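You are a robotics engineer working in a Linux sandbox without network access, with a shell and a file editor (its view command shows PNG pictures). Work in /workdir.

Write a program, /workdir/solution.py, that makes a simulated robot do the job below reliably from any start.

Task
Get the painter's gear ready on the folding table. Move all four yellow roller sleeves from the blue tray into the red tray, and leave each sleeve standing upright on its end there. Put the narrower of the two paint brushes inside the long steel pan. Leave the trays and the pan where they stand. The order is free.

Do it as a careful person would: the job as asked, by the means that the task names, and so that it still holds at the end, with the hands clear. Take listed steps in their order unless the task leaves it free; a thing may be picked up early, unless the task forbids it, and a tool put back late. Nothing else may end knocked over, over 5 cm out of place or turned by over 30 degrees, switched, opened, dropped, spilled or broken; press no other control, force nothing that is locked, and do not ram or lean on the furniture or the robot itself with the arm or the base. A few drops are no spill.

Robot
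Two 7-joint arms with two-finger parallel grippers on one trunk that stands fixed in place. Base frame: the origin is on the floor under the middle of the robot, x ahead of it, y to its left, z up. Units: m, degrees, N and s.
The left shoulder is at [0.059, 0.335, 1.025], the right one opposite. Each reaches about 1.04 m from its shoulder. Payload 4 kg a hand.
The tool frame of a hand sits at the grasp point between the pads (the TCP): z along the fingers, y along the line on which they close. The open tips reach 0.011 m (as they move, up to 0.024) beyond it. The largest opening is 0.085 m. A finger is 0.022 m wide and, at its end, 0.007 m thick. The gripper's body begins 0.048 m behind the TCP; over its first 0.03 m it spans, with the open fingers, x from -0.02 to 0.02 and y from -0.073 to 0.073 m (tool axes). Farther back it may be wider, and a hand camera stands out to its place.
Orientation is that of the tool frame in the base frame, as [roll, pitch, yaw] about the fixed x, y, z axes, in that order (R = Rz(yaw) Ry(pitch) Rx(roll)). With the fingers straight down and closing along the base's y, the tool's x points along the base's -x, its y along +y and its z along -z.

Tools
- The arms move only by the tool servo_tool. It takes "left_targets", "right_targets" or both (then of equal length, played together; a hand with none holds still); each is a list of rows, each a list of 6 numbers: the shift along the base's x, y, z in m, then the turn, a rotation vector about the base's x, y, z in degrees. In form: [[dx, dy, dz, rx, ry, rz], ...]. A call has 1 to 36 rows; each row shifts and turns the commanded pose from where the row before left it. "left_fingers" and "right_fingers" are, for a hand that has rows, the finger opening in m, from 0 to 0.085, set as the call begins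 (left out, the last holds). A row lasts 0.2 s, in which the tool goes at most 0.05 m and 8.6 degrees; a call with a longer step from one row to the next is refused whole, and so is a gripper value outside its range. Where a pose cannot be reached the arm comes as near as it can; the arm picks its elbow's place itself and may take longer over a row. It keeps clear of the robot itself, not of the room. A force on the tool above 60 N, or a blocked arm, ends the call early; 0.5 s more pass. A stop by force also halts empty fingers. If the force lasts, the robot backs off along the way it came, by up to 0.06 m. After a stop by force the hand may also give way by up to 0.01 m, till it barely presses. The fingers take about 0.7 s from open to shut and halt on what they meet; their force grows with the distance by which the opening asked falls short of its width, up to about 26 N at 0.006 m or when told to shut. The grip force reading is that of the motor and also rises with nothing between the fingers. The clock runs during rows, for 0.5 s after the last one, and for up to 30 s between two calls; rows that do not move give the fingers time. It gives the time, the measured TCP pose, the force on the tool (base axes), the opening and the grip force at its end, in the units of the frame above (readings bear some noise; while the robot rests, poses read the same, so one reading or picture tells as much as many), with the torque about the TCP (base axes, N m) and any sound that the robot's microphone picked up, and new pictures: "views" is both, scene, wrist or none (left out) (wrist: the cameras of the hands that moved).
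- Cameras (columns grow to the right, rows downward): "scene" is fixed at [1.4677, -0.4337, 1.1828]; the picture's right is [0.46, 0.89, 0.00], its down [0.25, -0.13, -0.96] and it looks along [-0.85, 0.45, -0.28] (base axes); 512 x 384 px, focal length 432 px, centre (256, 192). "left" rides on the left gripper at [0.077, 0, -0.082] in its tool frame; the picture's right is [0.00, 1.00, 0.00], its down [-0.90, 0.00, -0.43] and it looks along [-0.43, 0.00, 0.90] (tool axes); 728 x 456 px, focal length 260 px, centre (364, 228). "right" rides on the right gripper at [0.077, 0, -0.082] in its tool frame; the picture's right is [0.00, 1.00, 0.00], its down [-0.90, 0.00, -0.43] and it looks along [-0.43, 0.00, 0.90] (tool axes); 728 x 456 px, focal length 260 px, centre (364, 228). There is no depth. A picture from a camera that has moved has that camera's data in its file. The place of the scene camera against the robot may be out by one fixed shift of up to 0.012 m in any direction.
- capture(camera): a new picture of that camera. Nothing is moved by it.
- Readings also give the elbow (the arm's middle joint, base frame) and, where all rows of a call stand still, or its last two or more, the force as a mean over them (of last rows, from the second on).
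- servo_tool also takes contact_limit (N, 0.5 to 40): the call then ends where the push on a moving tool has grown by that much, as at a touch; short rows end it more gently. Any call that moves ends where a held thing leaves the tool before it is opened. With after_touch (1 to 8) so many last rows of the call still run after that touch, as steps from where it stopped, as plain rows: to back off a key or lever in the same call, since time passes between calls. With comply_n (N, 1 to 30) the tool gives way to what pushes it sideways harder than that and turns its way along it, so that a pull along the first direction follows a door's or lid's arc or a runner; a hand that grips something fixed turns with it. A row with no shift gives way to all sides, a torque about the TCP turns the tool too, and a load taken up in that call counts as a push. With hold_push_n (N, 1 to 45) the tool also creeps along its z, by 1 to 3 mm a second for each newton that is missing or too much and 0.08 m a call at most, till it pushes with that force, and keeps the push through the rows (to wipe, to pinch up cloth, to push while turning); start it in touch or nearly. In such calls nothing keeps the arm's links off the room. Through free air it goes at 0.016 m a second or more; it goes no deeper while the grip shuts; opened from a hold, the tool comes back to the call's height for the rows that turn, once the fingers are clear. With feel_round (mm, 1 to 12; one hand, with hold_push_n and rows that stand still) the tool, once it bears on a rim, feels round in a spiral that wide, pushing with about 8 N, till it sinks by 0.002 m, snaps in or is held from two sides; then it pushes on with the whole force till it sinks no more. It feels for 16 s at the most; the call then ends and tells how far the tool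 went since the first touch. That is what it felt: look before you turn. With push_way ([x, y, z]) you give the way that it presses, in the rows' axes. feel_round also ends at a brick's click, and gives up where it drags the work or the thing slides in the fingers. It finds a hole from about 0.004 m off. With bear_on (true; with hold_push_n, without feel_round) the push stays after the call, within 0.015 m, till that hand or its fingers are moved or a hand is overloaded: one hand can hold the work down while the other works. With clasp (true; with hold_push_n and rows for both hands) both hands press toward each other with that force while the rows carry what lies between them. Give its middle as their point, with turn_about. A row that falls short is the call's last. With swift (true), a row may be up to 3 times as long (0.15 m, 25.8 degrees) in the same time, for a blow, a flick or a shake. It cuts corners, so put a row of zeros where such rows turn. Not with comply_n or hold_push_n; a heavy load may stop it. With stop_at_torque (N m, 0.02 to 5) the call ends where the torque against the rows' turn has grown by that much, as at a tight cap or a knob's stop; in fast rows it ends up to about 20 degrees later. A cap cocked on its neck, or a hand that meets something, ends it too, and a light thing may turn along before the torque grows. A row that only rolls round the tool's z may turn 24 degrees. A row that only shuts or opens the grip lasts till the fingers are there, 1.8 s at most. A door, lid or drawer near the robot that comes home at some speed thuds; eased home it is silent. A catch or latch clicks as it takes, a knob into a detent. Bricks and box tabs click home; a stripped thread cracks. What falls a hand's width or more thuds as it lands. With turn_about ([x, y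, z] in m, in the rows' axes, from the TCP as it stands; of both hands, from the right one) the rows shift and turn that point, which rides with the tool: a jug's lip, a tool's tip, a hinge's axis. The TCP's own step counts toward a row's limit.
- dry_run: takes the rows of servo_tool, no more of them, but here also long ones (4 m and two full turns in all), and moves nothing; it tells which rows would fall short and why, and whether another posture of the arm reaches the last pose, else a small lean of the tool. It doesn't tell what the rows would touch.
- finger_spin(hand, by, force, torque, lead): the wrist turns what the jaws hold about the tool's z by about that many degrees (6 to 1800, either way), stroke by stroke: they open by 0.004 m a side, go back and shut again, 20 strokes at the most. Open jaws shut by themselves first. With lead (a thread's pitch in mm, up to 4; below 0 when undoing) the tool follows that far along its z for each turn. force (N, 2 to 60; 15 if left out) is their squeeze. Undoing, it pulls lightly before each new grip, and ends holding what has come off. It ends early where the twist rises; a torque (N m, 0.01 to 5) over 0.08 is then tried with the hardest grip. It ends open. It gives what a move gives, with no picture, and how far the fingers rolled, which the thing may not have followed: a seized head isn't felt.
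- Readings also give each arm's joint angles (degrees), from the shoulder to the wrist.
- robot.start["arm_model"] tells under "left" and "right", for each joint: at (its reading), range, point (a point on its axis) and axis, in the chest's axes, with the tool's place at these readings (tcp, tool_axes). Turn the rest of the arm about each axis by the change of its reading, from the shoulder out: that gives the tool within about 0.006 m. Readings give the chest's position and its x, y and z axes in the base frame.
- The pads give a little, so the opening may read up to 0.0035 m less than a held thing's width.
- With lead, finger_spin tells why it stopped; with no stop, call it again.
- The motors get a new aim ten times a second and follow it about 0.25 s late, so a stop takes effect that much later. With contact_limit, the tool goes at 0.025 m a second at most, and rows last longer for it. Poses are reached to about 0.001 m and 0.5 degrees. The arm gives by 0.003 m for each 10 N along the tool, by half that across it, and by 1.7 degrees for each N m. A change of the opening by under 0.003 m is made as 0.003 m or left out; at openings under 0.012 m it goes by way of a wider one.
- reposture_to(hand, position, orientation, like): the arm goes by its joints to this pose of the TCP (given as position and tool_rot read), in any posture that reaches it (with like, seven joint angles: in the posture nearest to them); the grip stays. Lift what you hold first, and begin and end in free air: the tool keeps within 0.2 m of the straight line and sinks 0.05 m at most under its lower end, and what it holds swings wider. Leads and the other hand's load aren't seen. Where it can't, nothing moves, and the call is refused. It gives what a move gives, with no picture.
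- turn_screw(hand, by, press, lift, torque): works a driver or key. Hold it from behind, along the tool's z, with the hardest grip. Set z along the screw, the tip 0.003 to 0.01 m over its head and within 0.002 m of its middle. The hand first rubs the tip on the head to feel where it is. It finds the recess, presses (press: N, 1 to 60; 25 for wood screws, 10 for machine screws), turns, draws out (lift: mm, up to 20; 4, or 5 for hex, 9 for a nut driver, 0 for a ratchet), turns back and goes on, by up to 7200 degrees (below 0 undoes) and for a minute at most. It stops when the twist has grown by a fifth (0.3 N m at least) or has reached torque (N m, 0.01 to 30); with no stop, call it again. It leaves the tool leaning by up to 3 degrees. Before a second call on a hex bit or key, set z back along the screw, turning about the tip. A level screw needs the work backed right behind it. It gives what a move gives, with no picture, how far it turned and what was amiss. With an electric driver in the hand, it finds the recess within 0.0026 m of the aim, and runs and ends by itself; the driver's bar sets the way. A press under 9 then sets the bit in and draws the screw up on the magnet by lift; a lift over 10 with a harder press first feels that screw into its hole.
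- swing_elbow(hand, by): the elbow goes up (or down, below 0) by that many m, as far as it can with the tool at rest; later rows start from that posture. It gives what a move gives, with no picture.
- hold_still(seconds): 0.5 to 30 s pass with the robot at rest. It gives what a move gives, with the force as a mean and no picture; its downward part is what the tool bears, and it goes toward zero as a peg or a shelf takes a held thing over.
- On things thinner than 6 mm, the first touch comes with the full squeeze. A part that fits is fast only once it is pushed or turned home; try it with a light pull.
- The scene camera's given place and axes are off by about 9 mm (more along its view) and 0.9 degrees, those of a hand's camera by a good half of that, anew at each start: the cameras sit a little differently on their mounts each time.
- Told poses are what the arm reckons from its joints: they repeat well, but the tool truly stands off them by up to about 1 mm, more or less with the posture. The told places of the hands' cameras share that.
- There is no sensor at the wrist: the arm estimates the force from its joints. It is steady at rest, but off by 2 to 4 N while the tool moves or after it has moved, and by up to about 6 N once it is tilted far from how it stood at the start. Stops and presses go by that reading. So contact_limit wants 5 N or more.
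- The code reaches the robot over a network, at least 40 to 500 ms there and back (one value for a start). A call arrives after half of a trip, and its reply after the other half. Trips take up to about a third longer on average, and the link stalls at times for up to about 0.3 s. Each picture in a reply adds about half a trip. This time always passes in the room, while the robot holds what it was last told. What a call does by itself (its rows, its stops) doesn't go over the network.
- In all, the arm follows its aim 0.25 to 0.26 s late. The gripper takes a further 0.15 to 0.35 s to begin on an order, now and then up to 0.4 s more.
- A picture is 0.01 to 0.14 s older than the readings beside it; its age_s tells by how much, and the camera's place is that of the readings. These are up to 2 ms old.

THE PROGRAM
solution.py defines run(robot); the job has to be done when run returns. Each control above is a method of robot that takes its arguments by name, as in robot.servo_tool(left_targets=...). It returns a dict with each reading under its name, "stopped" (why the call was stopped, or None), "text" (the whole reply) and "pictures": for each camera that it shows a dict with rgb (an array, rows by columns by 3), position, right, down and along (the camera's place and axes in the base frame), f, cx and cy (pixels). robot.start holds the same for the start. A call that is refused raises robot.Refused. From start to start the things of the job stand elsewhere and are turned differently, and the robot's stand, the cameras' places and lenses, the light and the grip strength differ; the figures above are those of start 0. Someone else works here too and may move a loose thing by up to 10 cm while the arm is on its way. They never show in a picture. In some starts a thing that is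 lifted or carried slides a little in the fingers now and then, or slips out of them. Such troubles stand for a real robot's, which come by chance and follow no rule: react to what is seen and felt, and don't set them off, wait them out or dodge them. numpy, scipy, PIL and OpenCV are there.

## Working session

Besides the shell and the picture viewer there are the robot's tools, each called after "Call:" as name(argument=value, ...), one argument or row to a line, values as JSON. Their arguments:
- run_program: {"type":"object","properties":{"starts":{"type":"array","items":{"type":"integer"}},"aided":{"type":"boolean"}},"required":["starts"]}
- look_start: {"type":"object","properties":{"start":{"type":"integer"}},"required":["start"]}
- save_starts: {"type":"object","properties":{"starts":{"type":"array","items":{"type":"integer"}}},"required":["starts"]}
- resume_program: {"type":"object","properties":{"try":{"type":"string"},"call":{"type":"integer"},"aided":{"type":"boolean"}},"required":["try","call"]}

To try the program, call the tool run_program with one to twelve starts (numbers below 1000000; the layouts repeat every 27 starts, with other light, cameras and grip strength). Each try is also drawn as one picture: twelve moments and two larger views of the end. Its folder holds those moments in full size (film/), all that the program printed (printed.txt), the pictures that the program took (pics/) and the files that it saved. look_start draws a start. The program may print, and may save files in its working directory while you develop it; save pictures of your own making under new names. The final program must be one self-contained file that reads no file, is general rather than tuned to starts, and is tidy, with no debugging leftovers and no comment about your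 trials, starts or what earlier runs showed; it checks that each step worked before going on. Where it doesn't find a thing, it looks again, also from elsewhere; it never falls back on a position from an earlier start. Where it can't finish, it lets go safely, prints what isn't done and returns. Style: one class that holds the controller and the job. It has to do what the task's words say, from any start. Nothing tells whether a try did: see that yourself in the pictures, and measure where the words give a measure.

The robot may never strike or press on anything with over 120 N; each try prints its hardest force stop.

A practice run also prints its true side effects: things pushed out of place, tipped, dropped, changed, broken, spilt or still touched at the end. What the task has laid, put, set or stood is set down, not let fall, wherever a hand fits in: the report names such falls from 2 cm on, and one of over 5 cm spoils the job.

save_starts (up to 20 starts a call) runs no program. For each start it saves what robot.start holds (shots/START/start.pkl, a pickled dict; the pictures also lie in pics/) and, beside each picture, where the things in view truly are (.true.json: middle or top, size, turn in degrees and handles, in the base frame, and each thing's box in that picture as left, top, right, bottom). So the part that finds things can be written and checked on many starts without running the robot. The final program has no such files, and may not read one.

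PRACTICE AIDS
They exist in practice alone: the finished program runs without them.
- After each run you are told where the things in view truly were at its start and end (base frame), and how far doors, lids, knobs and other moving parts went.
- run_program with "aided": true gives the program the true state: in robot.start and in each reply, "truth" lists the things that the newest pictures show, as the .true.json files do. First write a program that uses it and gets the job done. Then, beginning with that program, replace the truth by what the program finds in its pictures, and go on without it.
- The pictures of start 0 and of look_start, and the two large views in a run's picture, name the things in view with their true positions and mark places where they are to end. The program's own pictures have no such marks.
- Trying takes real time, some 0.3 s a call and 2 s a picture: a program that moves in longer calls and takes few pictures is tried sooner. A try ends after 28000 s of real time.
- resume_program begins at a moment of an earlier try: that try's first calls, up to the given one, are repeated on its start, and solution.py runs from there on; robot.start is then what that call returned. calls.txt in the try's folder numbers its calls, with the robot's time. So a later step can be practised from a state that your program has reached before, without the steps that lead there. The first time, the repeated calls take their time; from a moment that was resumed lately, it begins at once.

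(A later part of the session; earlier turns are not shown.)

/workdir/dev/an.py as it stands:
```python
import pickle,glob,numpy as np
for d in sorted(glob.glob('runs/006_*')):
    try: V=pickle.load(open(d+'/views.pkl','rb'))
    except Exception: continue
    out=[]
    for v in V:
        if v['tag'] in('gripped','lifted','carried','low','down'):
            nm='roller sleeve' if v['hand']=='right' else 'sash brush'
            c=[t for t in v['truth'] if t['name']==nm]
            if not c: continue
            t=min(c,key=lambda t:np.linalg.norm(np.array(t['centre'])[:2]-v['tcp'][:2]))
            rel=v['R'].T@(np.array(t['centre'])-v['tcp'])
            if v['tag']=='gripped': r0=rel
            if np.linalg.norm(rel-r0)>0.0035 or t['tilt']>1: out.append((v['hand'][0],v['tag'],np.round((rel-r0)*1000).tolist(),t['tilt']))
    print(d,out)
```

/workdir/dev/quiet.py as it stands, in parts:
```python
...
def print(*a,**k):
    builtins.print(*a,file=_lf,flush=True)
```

Call:
run_program(
  starts=[15,16,17,18,19,20,21,22,23,24,25,26],
  aided=true,
)

```text
start 15: the program ran to its end; ended at 136 s after 97 calls; force stops 0; side effects: none; picture: runs/006_start15/film.png
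truly, at the start (base frame, m): roller sleeve middle [0.595, -0.06, 0.859], turned 0.0 degrees; brass tee bin top [0.64, -0.28, 0.744], turned 0.0 degrees; roller sleeve middle [0.595, 0.06, 0.859], turned 0.0 degrees; roller sleeve middle [0.685, -0.06, 0.859], turned 0.0 degrees; roller sleeve middle [0.685, 0.06, 0.859], turned 0.0 degrees; sash brush middle [0.898, 0.215, 0.748], turned 150.0 degrees; mud pan middle [0.63, 0.33, 0.78], turned 90.0 degrees; copper elbow bin middle [0.64, 0.0, 0.77], turned 0.0 degrees; brass tee bin middle [0.64, -0.28, 0.77], turned 0.0 degrees
truly, at the end (base frame, m): roller sleeve middle [0.596, -0.341, 0.859], turned 0.0 degrees; brass tee bin top [0.64, -0.28, 0.744], turned 0.0 degrees; roller sleeve middle [0.594, -0.218, 0.859], turned 0.0 degrees; roller sleeve middle [0.687, -0.341, 0.859], turned 0.0 degrees; roller sleeve middle [0.684, -0.22, 0.859], turned 0.0 degrees; sash brush middle [0.883, 0.228, 0.748], turned 147.0 degrees; mud pan middle [0.63, 0.33, 0.78], turned 90.0 degrees; copper elbow bin middle [0.64, 0.0, 0.77], turned 0.0 degrees; brass tee bin middle [0.64, -0.28, 0.77], turned 0.0 degrees; wide paint brush middle [0.904, 0.018, 0.748], turned 168.0 degrees
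truly, parts that move: left nail slides from 0 (shut) to 26 (open) mm: 0 at the start, 0 to 0 on the way, 0 at the end; heat pump remote power button slides from 0 (shut) to 3 (open) mm: -0 at the start, -0 to -0 on the way, -0 at the end

start 16: the program ran to its end; ended at 139 s after 97 calls; force stops 0; side effects: none; picture: runs/006_start16/film.png
truly, at the start (base frame, m): roller sleeve middle [0.595, -0.16, 0.859], turned 0.0 degrees; brass tee bin top [0.64, -0.38, 0.744], turned 0.0 degrees; roller sleeve middle [0.595, -0.04, 0.859], turned 0.0 degrees; roller sleeve middle [0.685, -0.16, 0.859], turned 0.0 degrees; roller sleeve middle [0.685, -0.04, 0.859], turned 0.0 degrees; sash brush middle [0.898, 0.115, 0.748], turned 150.0 degrees; mud pan middle [0.63, 0.23, 0.78], turned 90.0 degrees; brass tee bin middle [0.64, -0.38, 0.77], turned 0.0 degrees; copper elbow bin middle [0.64, -0.1, 0.77], turned 0.0 degrees
truly, at the end (base frame, m): roller sleeve middle [0.596, -0.441, 0.859], turned 0.0 degrees; brass tee bin top [0.64, -0.38, 0.744], turned 0.0 degrees; roller sleeve middle [0.595, -0.322, 0.859], turned 0.0 degrees; roller sleeve middle [0.685, -0.442, 0.859], turned 0.0 degrees; roller sleeve middle [0.686, -0.321, 0.859], turned 0.0 degrees; sash brush middle [0.631, 0.228, 0.752], turned 90.0 degrees; mud pan middle [0.631, 0.23, 0.78], turned 90.0 degrees; copper elbow bin middle [0.64, -0.1, 0.77], turned 0.0 degrees; brass tee bin middle [0.64, -0.38, 0.77], turned 0.0 degrees; wide paint brush middle [0.904, -0.082, 0.748], turned 168.0 degrees

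start 17: the program ran to its end; ended at 152 s after 97 calls; force stops 0; side effects: none; picture: runs/006_start17/film.png
truly, at the start (base frame, m): roller sleeve middle [0.595, -0.11, 0.859], turned 0.0 degrees; brass tee bin top [0.64, -0.33, 0.744], turned 0.0 degrees; roller sleeve middle [0.595, 0.01, 0.859], turned 0.0 degrees; roller sleeve middle [0.685, -0.11, 0.859], turned 0.0 degrees; roller sleeve middle [0.685, 0.01, 0.859], turned 0.0 degrees; sash brush middle [0.898, 0.165, 0.748], turned 150.0 degrees; mud pan middle [0.63, 0.28, 0.78], turned 90.0 degrees; brass tee bin middle [0.64, -0.33, 0.77], turned 0.0 degrees; copper elbow bin middle [0.64, -0.05, 0.77], turned 0.0 degrees
truly, at the end (base frame, m): roller sleeve middle [0.596, -0.392, 0.859], turned 0.0 degrees; brass tee bin top [0.64, -0.33, 0.744], turned 0.0 degrees; roller sleeve middle [0.595, -0.273, 0.859], turned 0.0 degrees; roller sleeve middle [0.686, -0.39, 0.859], turned 0.0 degrees; roller sleeve middle [0.687, -0.27, 0.859], turned 0.0 degrees; sash brush middle [0.631, 0.279, 0.752], turned 90.0 degrees; mud pan middle [0.631, 0.28, 0.78], turned 90.0 degrees; copper elbow bin middle [0.64, -0.05, 0.77], turned 0.0 degrees; brass tee bin middle [0.64, -0.33, 0.77], turned 0.0 degrees; wide paint brush middle [0.904, -0.032, 0.748], turned 168.0 degrees

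start 18: the program ran to its end; ended at 140 s after 97 calls; force stops 0; side effects: none; picture: runs/006_start18/film.png
truly, at the start (base frame, m): roller sleeve middle [0.595, -0.01, 0.859], turned 0.0 degrees; brass tee bin top [0.64, -0.23, 0.744], turned 0.0 degrees; roller sleeve middle [0.595, 0.11, 0.859], turned 0.0 degrees; roller sleeve middle [0.685, -0.01, 0.859], turned 0.0 degrees; roller sleeve middle [0.685, 0.11, 0.859], turned 0.0 degrees; sash brush middle [0.898, 0.265, 0.748], turned 150.0 degrees; mud pan middle [0.63, 0.38, 0.78], turned 90.0 degrees; brass tee bin middle [0.64, -0.23, 0.77], turned 0.0 degrees; copper elbow bin middle [0.64, 0.05, 0.77], turned 0.0 degrees
truly, at the end (base frame, m): roller sleeve middle [0.597, -0.291, 0.859], turned 0.0 degrees; roller sleeve middle [0.595, -0.17, 0.859], turned 0.0 degrees; roller sleeve middle [0.685, -0.29, 0.859], turned 0.0 degrees; roller sleeve middle [0.686, -0.171, 0.859], turned 0.0 degrees; sash brush middle [0.629, 0.38, 0.752], turned 87.0 degrees; mud pan middle [0.631, 0.38, 0.78], turned 90.0 degrees; copper elbow bin middle [0.64, 0.05, 0.77], turned 0.0 degrees; wide paint brush middle [0.904, 0.068, 0.748], turned 168.0 degrees; brass tee bin middle [0.64, -0.23, 0.77], turned 0.0 degrees
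truly, parts that move: tape measure hook slides from 0 (shut) to 70 (open) mm: -0 at the start, -0 to -0 on the way, -0 at the end; left nail slides from 0 (shut) to 26 (open) mm: 0 at the start, 0 to 0 on the way, 0 at the end; heat pump remote power button slides from 0 (shut) to 3 (open) mm: -0 at the start, -0 to -0 on the way, -0 at the end; heat pump remote warmer button slides from 0 (shut) to 3 (open) mm: -0 at the start, -0 to -0 on the way, -0 at the end; heat pump remote cooler button slides from 0 (shut) to 3 (open) mm: -0 at the start, -0 to -0 on the way, -0 at the end

start 19: the program ran to its end; ended at 162 s after 97 calls; force stops 0; side effects: none; picture: runs/006_start19/film.png
truly, at the start (base frame, m): roller sleeve middle [0.595, -0.11, 0.859], turned 0.0 degrees; brass tee bin top [0.64, -0.33, 0.744], turned 0.0 degrees; roller sleeve middle [0.595, 0.01, 0.859], turned 0.0 degrees; roller sleeve middle [0.685, -0.11, 0.859], turned 0.0 degrees; roller sleeve middle [0.685, 0.01, 0.859], turned 0.0 degrees; sash brush middle [0.898, 0.165, 0.748], turned 150.0 degrees; mud pan middle [0.63, 0.28, 0.78], turned 90.0 degrees; copper elbow bin middle [0.64, -0.05, 0.77], turned 0.0 degrees; brass tee bin middle [0.64, -0.33, 0.77], turned 0.0 degrees
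truly, at the end (base frame, m): roller sleeve middle [0.596, -0.39, 0.859], turned 0.0 degrees; brass tee bin top [0.64, -0.33, 0.744], turned 0.0 degrees; roller sleeve middle [0.595, -0.27, 0.859], turned 0.0 degrees; roller sleeve middle [0.683, -0.39, 0.859], turned 0.0 degrees; roller sleeve middle [0.686, -0.271, 0.859], turned 0.0 degrees; sash brush middle [0.637, 0.28, 0.752], turned 94.0 degrees; mud pan middle [0.63, 0.28, 0.78], turned 90.0 degrees; copper elbow bin middle [0.64, -0.05, 0.77], turned 0.0 degrees; brass tee bin middle [0.64, -0.33, 0.77], turned 0.0 degrees; wide paint brush middle [0.904, -0.032, 0.748], turned 168.0 degrees
truly, parts that move: heat pump remote power button slides from 0 (shut) to 3 (open) mm: -0 at the start, -0 to -0 on the way, -0 at the end

start 20: the program ran to its end; ended at 128 s after 97 calls; force stops 0; side effects: none; picture: runs/006_start20/film.png
truly, at the start (base frame, m): roller sleeve middle [0.595, -0.11, 0.859], turned 0.0 degrees; brass tee bin top [0.64, -0.33, 0.744], turned 0.0 degrees; roller sleeve middle [0.595, 0.01, 0.859], turned 0.0 degrees; roller sleeve middle [0.685, -0.11, 0.859], turned 0.0 degrees; roller sleeve middle [0.685, 0.01, 0.859], turned 0.0 degrees; sash brush middle [0.898, 0.165, 0.748], turned 150.0 degrees; mud pan middle [0.63, 0.28, 0.78], turned 90.0 degrees; copper elbow bin middle [0.64, -0.05, 0.77], turned 0.0 degrees; brass tee bin middle [0.64, -0.33, 0.77], turned 0.0 degrees
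truly, at the end (base frame, m): roller sleeve middle [0.595, -0.388, 0.859], turned 0.0 degrees; brass tee bin top [0.64, -0.33, 0.744], turned 0.0 degrees; roller sleeve middle [0.597, -0.27, 0.859], turned 0.0 degrees; roller sleeve middle [0.685, -0.391, 0.859], turned 0.0 degrees; roller sleeve middle [0.687, -0.269, 0.859], turned 0.0 degrees; sash brush middle [0.631, 0.279, 0.752], turned 89.0 degrees; mud pan middle [0.631, 0.28, 0.78], turned 90.0 degrees; copper elbow bin middle [0.64, -0.05, 0.77], turned 0.0 degrees; brass tee bin middle [0.64, -0.33, 0.77], turned 0.0 degrees; wide paint brush middle [0.904, -0.032, 0.748], turned 168.0 degrees

start 21: the program ran to its end; ended at 152 s after 97 calls; force stops 0; side effects: none; picture: runs/006_start21/film.png
truly, at the start (base frame, m): roller sleeve middle [0.595, -0.01, 0.859], turned 0.0 degrees; brass tee bin top [0.64, -0.23, 0.744], turned 0.0 degrees; roller sleeve middle [0.595, 0.11, 0.859], turned 0.0 degrees; roller sleeve middle [0.685, -0.01, 0.859], turned 0.0 degrees; roller sleeve middle [0.685, 0.11, 0.859], turned 0.0 degrees; sash brush middle [0.898, 0.265, 0.748], turned 150.0 degrees; mud pan middle [0.63, 0.38, 0.78], turned 90.0 degrees; brass tee bin middle [0.64, -0.23, 0.77], turned 0.0 degrees; copper elbow bin middle [0.64, 0.05, 0.77], turned 0.0 degrees
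truly, at the end (base frame, m): roller sleeve middle [0.596, -0.291, 0.859], turned 0.0 degrees; roller sleeve middle [0.596, -0.173, 0.859], turned 0.0 degrees; roller sleeve middle [0.686, -0.291, 0.859], turned 0.0 degrees; roller sleeve middle [0.688, -0.17, 0.859], turned 0.0 degrees; sash brush middle [0.631, 0.38, 0.752], turned 90.0 degrees; mud pan middle [0.631, 0.38, 0.78], turned 90.0 degrees; copper elbow bin middle [0.64, 0.05, 0.77], turned 0.0 degrees; wide paint brush middle [0.904, 0.068, 0.748], turned 168.0 degrees; brass tee bin middle [0.64, -0.23, 0.77], turned 0.0 degrees
truly, parts that move: left nail slides from 0 (shut) to 26 (open) mm: 0 at the start, 0 to 0 on the way, 0 at the end; heat pump remote power button slides from 0 (shut) to 3 (open) mm: -0 at the start, -0 to -0 on the way, -0 at the end

start 22: the program ran to its end; ended at 153 s after 97 calls; force stops 0; side effects: none; picture: runs/006_start22/film.png
truly, at the start (base frame, m): roller sleeve middle [0.595, -0.06, 0.859], turned 0.0 degrees; brass tee bin top [0.64, -0.28, 0.744], turned 0.0 degrees; roller sleeve middle [0.595, 0.06, 0.859], turned 0.0 degrees; roller sleeve middle [0.685, -0.06, 0.859], turned 0.0 degrees; roller sleeve middle [0.685, 0.06, 0.859], turned 0.0 degrees; sash brush middle [0.898, 0.215, 0.748], turned 150.0 degrees; mud pan middle [0.63, 0.33, 0.78], turned 90.0 degrees; copper elbow bin middle [0.64, 0.0, 0.77], turned 0.0 degrees; brass tee bin middle [0.64, -0.28, 0.77], turned 0.0 degrees
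truly, at the end (base frame, m): roller sleeve middle [0.595, -0.341, 0.859], turned 0.0 degrees; brass tee bin top [0.64, -0.28, 0.744], turned 0.0 degrees; roller sleeve middle [0.595, -0.22, 0.859], turned 0.0 degrees; roller sleeve middle [0.686, -0.341, 0.859], turned 0.0 degrees; roller sleeve middle [0.686, -0.221, 0.859], turned 0.0 degrees; sash brush middle [0.892, 0.216, 0.748], turned 150.0 degrees; mud pan middle [0.63, 0.33, 0.78], turned 90.0 degrees; copper elbow bin middle [0.64, 0.0, 0.77], turned 0.0 degrees; brass tee bin middle [0.64, -0.28, 0.77], turned 0.0 degrees; wide paint brush middle [0.904, 0.018, 0.748], turned 168.0 degrees
truly, parts that move: heat pump remote power button slides from 0 (shut) to 3 (open) mm: -0 at the start, -0 to -0 on the way, -0 at the end

start 23: the program ran to its end; ended at 134 s after 97 calls; force stops 0; side effects: none; picture: runs/006_start23/film.png
truly, at the start (base frame, m): roller sleeve middle [0.595, -0.16, 0.859], turned 0.0 degrees; brass tee bin top [0.64, -0.38, 0.744], turned 0.0 degrees; roller sleeve middle [0.595, -0.04, 0.859], turned 0.0 degrees; roller sleeve middle [0.685, -0.16, 0.859], turned 0.0 degrees; roller sleeve middle [0.685, -0.04, 0.859], turned 0.0 degrees; sash brush middle [0.898, 0.115, 0.748], turned 150.0 degrees; mud pan middle [0.63, 0.23, 0.78], turned 90.0 degrees; copper elbow bin middle [0.64, -0.1, 0.77], turned 0.0 degrees; brass tee bin middle [0.64, -0.38, 0.77], turned 0.0 degrees
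truly, at the end (base frame, m): roller sleeve middle [0.597, -0.439, 0.859], turned 0.0 degrees; brass tee bin top [0.64, -0.38, 0.744], turned 0.0 degrees; roller sleeve middle [0.595, -0.32, 0.859], turned 0.0 degrees; roller sleeve middle [0.686, -0.441, 0.859], turned 0.0 degrees; roller sleeve middle [0.687, -0.32, 0.859], turned 0.0 degrees; sash brush middle [0.629, 0.227, 0.752], turned 90.0 degrees; mud pan middle [0.63, 0.23, 0.78], turned 90.0 degrees; copper elbow bin middle [0.64, -0.1, 0.77], turned 0.0 degrees; brass tee bin middle [0.64, -0.38, 0.77], turned 0.0 degrees; wide paint brush middle [0.904, -0.082, 0.748], turned 168.0 degrees

start 24: the program ran to its end; ended at 143 s after 97 calls; force stops 0; side effects: none; picture: runs/006_start24/film.png
truly, at the start (base frame, m): roller sleeve middle [0.595, -0.11, 0.859], turned 0.0 degrees; brass tee bin top [0.64, -0.33, 0.744], turned 0.0 degrees; roller sleeve middle [0.595, 0.01, 0.859], turned 0.0 degrees; roller sleeve middle [0.685, -0.11, 0.859], turned 0.0 degrees; roller sleeve middle [0.685, 0.01, 0.859], turned 0.0 degrees; sash brush middle [0.898, 0.165, 0.748], turned 150.0 degrees; mud pan middle [0.63, 0.28, 0.78], turned 90.0 degrees; brass tee bin middle [0.64, -0.33, 0.77], turned 0.0 degrees
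truly, at the end (base frame, m): roller sleeve middle [0.595, -0.39, 0.859], turned 0.0 degrees; brass tee bin top [0.64, -0.33, 0.744], turned 0.0 degrees; roller sleeve middle [0.596, -0.27, 0.859], turned 0.0 degrees; roller sleeve middle [0.687, -0.391, 0.859], turned 0.0 degrees; roller sleeve middle [0.685, -0.273, 0.859], turned 0.0 degrees; sash brush middle [0.63, 0.281, 0.752], turned 90.0 degrees; mud pan middle [0.631, 0.28, 0.78], turned 90.0 degrees; copper elbow bin middle [0.64, -0.05, 0.77], turned 0.0 degrees; brass tee bin middle [0.64, -0.33, 0.77], turned 0.0 degrees; wide paint brush middle [0.904, -0.032, 0.748], turned 168.0 degrees
truly, parts that move: heat pump remote power button slides from 0 (shut) to 3 (open) mm: -0 at the start, -0 to -0 on the way, -0 at the end; heat pump remote warmer button slides from 0 (shut) to 3 (open) mm: -0 at the start, -0 to -0 on the way, -0 at the end; heat pump remote cooler button slides from 0 (shut) to 3 (open) mm: -0 at the start, -0 to -0 on the way, -0 at the end

start 25: the program ran to its end; ended at 132 s after 97 calls; force stops 0; side effects: none; picture: runs/006_start25/film.png
truly, at the start (base frame, m): roller sleeve middle [0.595, -0.01, 0.859], turned 0.0 degrees; brass tee bin top [0.64, -0.23, 0.744], turned 0.0 degrees; roller sleeve middle [0.595, 0.11, 0.859], turned 0.0 degrees; roller sleeve middle [0.685, -0.01, 0.859], turned 0.0 degrees; roller sleeve middle [0.685, 0.11, 0.859], turned 0.0 degrees; sash brush middle [0.898, 0.265, 0.748], turned 150.0 degrees; mud pan middle [0.63, 0.38, 0.78], turned 90.0 degrees; brass tee bin middle [0.64, -0.23, 0.77], turned 0.0 degrees; copper elbow bin middle [0.64, 0.05, 0.77], turned 0.0 degrees
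truly, at the end (base frame, m): roller sleeve middle [0.595, -0.291, 0.859], turned 0.0 degrees; roller sleeve middle [0.596, -0.172, 0.859], turned 0.0 degrees; roller sleeve middle [0.684, -0.292, 0.859], turned 0.0 degrees; roller sleeve middle [0.686, -0.172, 0.859], turned 0.0 degrees; sash brush middle [0.631, 0.38, 0.752], turned 90.0 degrees; mud pan middle [0.631, 0.38, 0.78], turned 90.0 degrees; copper elbow bin middle [0.64, 0.05, 0.77], turned 0.0 degrees; wide paint brush middle [0.904, 0.068, 0.748], turned 168.0 degrees; brass tee bin middle [0.64, -0.23, 0.77], turned 0.0 degrees
truly, parts that move: left nail slides from 0 (shut) to 26 (open) mm: 0 at the start, 0 to 0 on the way, 0 at the end

start 26: the program ran to its end; ended at 163 s after 97 calls; force stops 0; side effects: none; picture: runs/006_start26/film.png
truly, at the start (base frame, m): roller sleeve middle [0.595, -0.11, 0.859], turned 0.0 degrees; brass tee bin top [0.64, -0.33, 0.744], turned 0.0 degrees; roller sleeve middle [0.595, 0.01, 0.859], turned 0.0 degrees; roller sleeve middle [0.685, -0.11, 0.859], turned 0.0 degrees; roller sleeve middle [0.685, 0.01, 0.859], turned 0.0 degrees; sash brush middle [0.898, 0.165, 0.748], turned 150.0 degrees; mud pan middle [0.63, 0.28, 0.78], turned 90.0 degrees; brass tee bin middle [0.64, -0.33, 0.77], turned 0.0 degrees; copper elbow bin middle [0.64, -0.05, 0.77], turned 0.0 degrees
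truly, at the end (base frame, m): roller sleeve middle [0.594, -0.39, 0.859], turned 0.0 degrees; brass tee bin top [0.64, -0.33, 0.744], turned 0.0 degrees; roller sleeve middle [0.596, -0.269, 0.859], turned 0.0 degrees; roller sleeve middle [0.686, -0.39, 0.859], turned 0.0 degrees; roller sleeve middle [0.686, -0.271, 0.859], turned 0.0 degrees; sash brush middle [0.629, 0.279, 0.752], turned 89.0 degrees; mud pan middle [0.63, 0.28, 0.78], turned 90.0 degrees; copper elbow bin middle [0.64, -0.05, 0.77], turned 0.0 degrees; brass tee bin middle [0.64, -0.33, 0.77], turned 0.0 degrees; wide paint brush middle [0.904, -0.032, 0.748], turned 168.0 degrees
```

```bash
cd /workdir; grep SOUND runs/006*/log.txt | cut -c1-300; grep -h stopped runs/006*/log.txt | sed 's/row [0-9]*//' | sort | uniq -c; sed -i 's/00\[45\]_/006_/' dev/an.py; python3 dev/an.py; for s in 15 16 17; do grep -h "^grip" runs/006_start$s/log.txt | awk '{print $2,$3}' | head -9| tr '\n' ';'; echo; done
```

```text
      1 grip 0.0424 10.2 [-0.1, 2.4, 0.8] stopped in  (right hand): the held thing left the tool; the commanded pose is now the measured one
      1 grip 0.0432 3.1 [0.9, 0.1, -1.9] stopped in  (right hand): the held thing left the tool; the commanded pose is now the measured one
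      1 grip 0.0439 7.4 [0.8, -0.3, 0.4] stopped in  (right hand): the held thing left the tool; the commanded pose is now the measured one
      1 grip 0.0456 6.7 [-0.8, -0.7, 1.2] stopped in  (right hand): the held thing left the tool; the commanded pose is now the measured one
      1 grip 0.0483 7.5 [-0.2, 0.8, 1.8] stopped in  (right hand): the held thing left the tool; the commanded pose is now the measured one
      1 grip 0.052 0.9 [0.1, 1.2, 0.9] stopped in  (right hand): the held thing left the tool; the commanded pose is now the measured one
      1 grip 0.0568 2.1 [2.1, 0.3, -1.0] stopped in  (right hand): the held thing left the tool; the commanded pose is now the measured one
      1 grip 0.058 1.3 [0.5, 0.6, -2.1] stopped in  (right hand): the held thing left the tool; the commanded pose is now the measured one
     12 stopped stopped in  (left hand): the force on the tool changed by as much as was asked; the commanded pose now lies on the row's line, as far along as the tool got
      2 stopped stopped in  (left hand): the held thing left the tool; the commanded pose is now the measured one
     45 stopped stopped in  (right hand): the force on the tool changed by as much as was asked; the commanded pose now lies on the row's line, as far along as the tool got
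runs/006_start15 [('r', 'lifted', [-1.0, 0.0, 4.0], 0), ('r', 'carried', [-3.0, 1.0, 7.0], 1), ('r', 'down', [-4.0, 1.0, 6.0], 1), ('r', 'carried', [-1.0, 1.0, 5.0], 0), ('r', 'down', [-3.0, -0.0, 4.0], 0), ('l', 'lifted', [-55.0, -2.0, 107.0], 0), ('l', 'carried', [22.0, -252.0, 151.0], 0), ('l', 'down', [75.0, -251.0, 71.0], 0)]
runs/006_start16 [('r', 'carried', [-2.0, 1.0, 4.0], 0), ('r', 'down', [-3.0, -0.0, 3.0], 1), ('l', 'carried', [-0.0, 0.0, 3.0], 4), ('l', 'down', [-0.0, 0.0, 2.0], 4)]
runs/006_start17 []
runs/006_start18 []
runs/006_start19 []
runs/006_start20 [('r', 'lifted', [-0.0, -0.0, 4.0], 1), ('r', 'carried', [-2.0, -1.0, 4.0], 1), ('r', 'carried', [-2.0, 2.0, 4.0], 0), ('r', 'down', [-2.0, -0.0, 3.0], 0), ('r', 'carried', [-2.0, -0.0, 6.0], 1), ('r', 'down', [-2.0, -1.0, 5.0], 0)]
runs/006_start21 []
runs/006_start22 [('l', 'lifted', [-35.0, 2.0, 92.0], 0), ('l', 'carried', [32.0, -261.0, 158.0], 0), ('l', 'down', [84.0, -261.0, 78.0], 0)]
runs/006_start23 [('r', 'carried', [-2.0, 1.0, 5.0], 0), ('r', 'down', [-2.0, -0.0, 4.0], 0), ('l', 'lifted', [-1.0, 1.0, 2.0], 5), ('l', 'carried', [-2.0, 1.0, 2.0], 5), ('l', 'down', [-2.0, 1.0, 2.0], 4)]
runs/006_start24 []
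runs/006_start25 []
runs/006_start26 []
0.0585 0.0;0.0543 0.4;0.0499 2.4;0.0468 2.8;0.0432 3.5;0.0689 0.0;0.0853 0.1;0.0437 3.1;0.0681 0.1;
0.0584 0.0;0.0545 0.5;0.0502 1.6;0.0465 2.1;0.0422 3.5;0.068 0.0;0.0851 0.1;0.0432 3.0;0.068 0.1;
0.0584 0.1;0.0543 0.4;0.0491 1.6;0.046 3.2;0.0439 7.4;0.068 0.0;0.0852 0.0;0.0436 2.7;0.0684 0.0;
```

```bash
cd /workdir; for s in 15 22; do grep -v LOOK runs/006_start$s/log.txt | grep -A7 "^tilt" | tail -7 | cut -c1-200; echo; done; grep -h "held thing" -B2 -A3 runs/006_start1[5-9]/log.txt | grep -v LOOK | cut -c1-200 | head -30; grep -h "^tilt" runs/006*/log.txt | sort | uniq -c
```

```text
left at [0.8652 0.2341 0.8348] err mm [ 0.5 -0.1 -0.5] deg 0.2 [-9.1, 64.7, -27.1, 52.5, 11.2, 36.0, 25.9] F [0.1, -3.0, 2.6] T [0.42, 0.27, 0.26] o 0.0504 0.1 t 115.8
left at [0.903  0.2119 0.7688] err mm [-0.5  0.  -0.2] deg 0.2 [-4.4, 75.8, -26.1, 37.9, 11.3, 38.6, 27.2] F [1.5, -2.4, 1.8] T [0.19, 0.46, 0.31] o 0.0504 0.1 t 118.0
grip 0.0221 34.5 [1.7, -2.6, 2.1] None
stopped stopped in row 5 (left hand): the held thing left the tool; the commanded pose is now the measured one
left at [0.8738 0.2296 0.8885] err mm [-0.6  1.  -0.2] deg 0.32 [-8.4, 62.6, -28.8, 47.0, 12.4, 43.0, 24.4] F [0.4, -3.4, 0.9] T [0.33, 0.22, 0.3] o 0.0 28.2 t 121.6
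left at [0.6291 0.323  0.8814] err mm [-0.9 -0.7  1.1] deg 0.2 [-40.2, 62.2, -56.1, 69.3, 14.3, 67.7, 88.2] F [1.3, -1.7, 1.4] T [0.19, 0.44, -0.11] o 0.0 27.9 t 125.3
left at [0.6304 0.3231 0.8399] err mm [ 0.4 -0.6 -0.4] deg 0.22 [-40.1, 65.8, -55.4, 70.6, 16.5, 64.1, 89.0] F [2.0, -2.3, 1.8] T [0.39, 0.42, -0.18] o 0.0 27.8 t 126.8

left at [0.8644 0.2346 0.8352] err mm [-0.3  0.4 -0.1] deg 0.37 [-8.0, 64.0, -23.5, 52.6, 5.7, 35.8, 29.5] F [-0.6, 1.4, 2.7] T [-0.12, 0.1, -0.03] o 0.0505 0.0 t 130.7
left at [0.9035 0.2117 0.7684] err mm [ 0.  -0.2 -0.6] deg 0.22 [-3.3, 75.3, -22.0, 37.9, 5.9, 38.4, 29.4] F [-0.1, 0.3, 1.0] T [-0.14, -0.17, -0.04] o 0.0505 0.1 t 133.4
grip 0.0219 40.9 [-0.2, 0.1, 0.8] None
stopped stopped in row 5 (left hand): the held thing left the tool; the commanded pose is now the measured one
left at [0.8793 0.2251 0.8648] err mm [  4.9  -3.5 -23.9] deg 0.22 [-5.7, 64.1, -22.3, 45.5, 5.2, 42.1, 27.9] F [1.5, -1.3, 1.2] T [0.05, 0.18, 0.01] o 0.0 32.4 t 137.3
left at [0.6296 0.3237 0.8805] err mm [-0.4 -0.   0.2] deg 0.32 [-38.7, 60.0, -50.7, 69.6, 8.9, 66.8, 92.0] F [1.1, 1.0, 1.7] T [-0.11, 0.14, -0.09] o 0.0 33.0 t 141.2
left at [0.6307 0.3237 0.8398] err mm [ 0.7 -0.  -0.5] deg 0.43 [-37.9, 63.4, -49.1, 70.1, 10.1, 64.0, 93.1] F [2.6, 0.4, 0.1] T [-0.18, 0.2, -0.15] o 0.0 32.8 t 143.2

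grip 0.0221 34.5 [1.7, -2.6, 2.1] None
stopped stopped in row 5 (left hand): the held thing left the tool; the commanded pose is now the measured one
left at [0.8738 0.2296 0.8885] err mm [-0.6  1.  -0.2] deg 0.32 [-8.4, 62.6, -28.8, 47.0, 12.4, 43.0, 24.4] F [0.4, -3.4, 0.9] T [0.33, 0.22, 0.3] o 0.0 28.2 t 121.6
left at [0.6291 0.323  0.8814] err mm [-0.9 -0.7  1.1] deg 0.2 [-40.2, 62.2, -56.1, 69.3, 14.3, 67.7, 88.2] F [1.3, -1.7, 1.4] T [0.19, 0.44, -0.11] o 0.0 27.9 t 125.3
--
grip 0.0491 1.6 [-0.1, -0.3, 2.7] None
grip 0.046 3.2 [-0.1, -0.2, 3.4] None
grip 0.0439 7.4 [0.8, -0.3, 0.4] stopped in row 5 (right hand): the held thing left the tool; the commanded pose is now the measured one
right at [ 0.5946 -0.1099  1.035 ] err mm [-0.4  0.1  0. ] deg 0.2 [2.3, 25.8, -41.1, 90.2, 45.0, 52.2, -59.7] F [1.3, -0.5, -0.4] T [-0.09, 0.36, 0.34] o 0.0424 2.7 t 37.1
--
grip 0.0585 0.1 [0.6, 1.5, 1.7] None
grip 0.0544 0.2 [0.6, 1.6, 1.8] None
grip 0.052 0.9 [0.1, 1.2, 0.9] stopped in row 5 (right hand): the held thing left the tool; the commanded pose is now the measured one
grip 0.0483 7.5 [-0.2, 0.8, 1.8] stopped in row 5 (right hand): the held thing left the tool; the commanded pose is now the measured one
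grip 0.0422 3.6 [-0.8, 0.5, 3.5] None
right at [ 0.5946 -0.0105  1.0346] err mm [-0.4 -0.5 -0.4] deg 0.2 [33.7, 28.4, -10.1, 79.3, 30.7, 53.1, -56.2] F [1.5, 1.5, -1.2] T [-0.12, 0.03, -0.26] o 0.0422 3.8 t 33.8
--
grip 0.0499 1.3 [-0.2, -0.3, 2.0] None
grip 0.0472 2.3 [-0.3, -0.5, 3.4] None
grip 0.0456 6.7 [-0.8, -0.7, 1.2] stopped in row 5 (right hand): the held thing left the tool; the commanded pose is now the measured one
right at [ 0.5953 -0.1102  1.0353] err mm [ 0.3 -0.2  0.3] deg 0.1 [11.4, 23.0, -26.7, 90.2, 36.3, 48.6, -53.7] F [1.3, -0.9, -2.5] T [0.27, 0.04, -0.01] o 0.0437 2.5 t 38.8
     20 tilt 34
      4 tilt 36
```

```bash
cd /workdir; cat > dev/an2.py <<'E'
import pickle,glob,numpy as np
for d in sorted(glob.glob('runs/00[456]_*')):
    try: V=pickle.load(open(d+'/views.pkl','rb'))
    except Exception: continue
    seen={}
    for i,v in enumerate(V):
        if v['hand']=='left' and v['tag']=='gripped': break
        for t in v['truth']:
            if 'centre' not in t or t['name']=='roller sleeve': continue
            c=np.array(t['centre'])
            if t['name'] in seen and np.linalg.norm(seen[t['name']]-c)>0.003: print(d,i,v['tag'],t['name'],seen[t['name']],c)
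            seen[t['name']]=c
    print(d[5:],[tuple(np.round(v['tcp'][:2],3).tolist()) for v in V if v['tag']=='gripped' and v['hand']=='right'] if 0 else '',end=' ')
print({t['name']:(t.get('size'),t.get('centre')) for v in V for t in v['truth']})
E
python3 dev/an2.py
```

```text
004_start0  004_start12  runs/004_start2 34 above sash brush [0.898 0.265 0.748] [0.846 0.302 0.748]
004_start2  005_start1  005_start10  005_start11  005_start13  005_start14  005_start3  005_start4  005_start5  005_start6  005_start7  005_start8  006_start15  006_start16  006_start17  006_start18  006_start19  006_start20  006_start21  006_start22  006_start23  006_start24  006_start25  006_start26  {'roller sleeve': ([0.058, 0.055, 0.23], [0.686, -0.271, 0.859]), 'brass tee bin': ([0.19, 0.25, 0.06], [0.64, -0.33, 0.77]), 'sash brush': ([0.242, 0.052, 0.016], [0.629, 0.279, 0.752]), 'mud pan': ([0.3, 0.11, 0.08], [0.63, 0.28, 0.78]), 'copper elbow bin': ([0.19, 0.25, 0.06], [0.64, -0.05, 0.77]), 'wide paint brush': ([0.242, 0.077, 0.016], [0.904, -0.032, 0.748]), 'claw hammer': ([0.327, 0.136, 0.028], [0.92, -0.216, 0.754]), 'tape measure': ([0.084, 0.08, 0.042], [1.04, -0.35, 0.761]), 'marker': ([0.14, 0.016, 0.013], [1.041, 0.311, 0.746]), 'open stain tin': ([0.104, 0.104, 0.075], [1.18, 0.17, 0.777]), 'oak tread sample': ([0.26, 0.14, 0.02], [0.95, 0.58, 0.75]), 'heat pump remote': ([0.15, 0.048, 0.018], [1.19, -0.09, 0.749])}
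```

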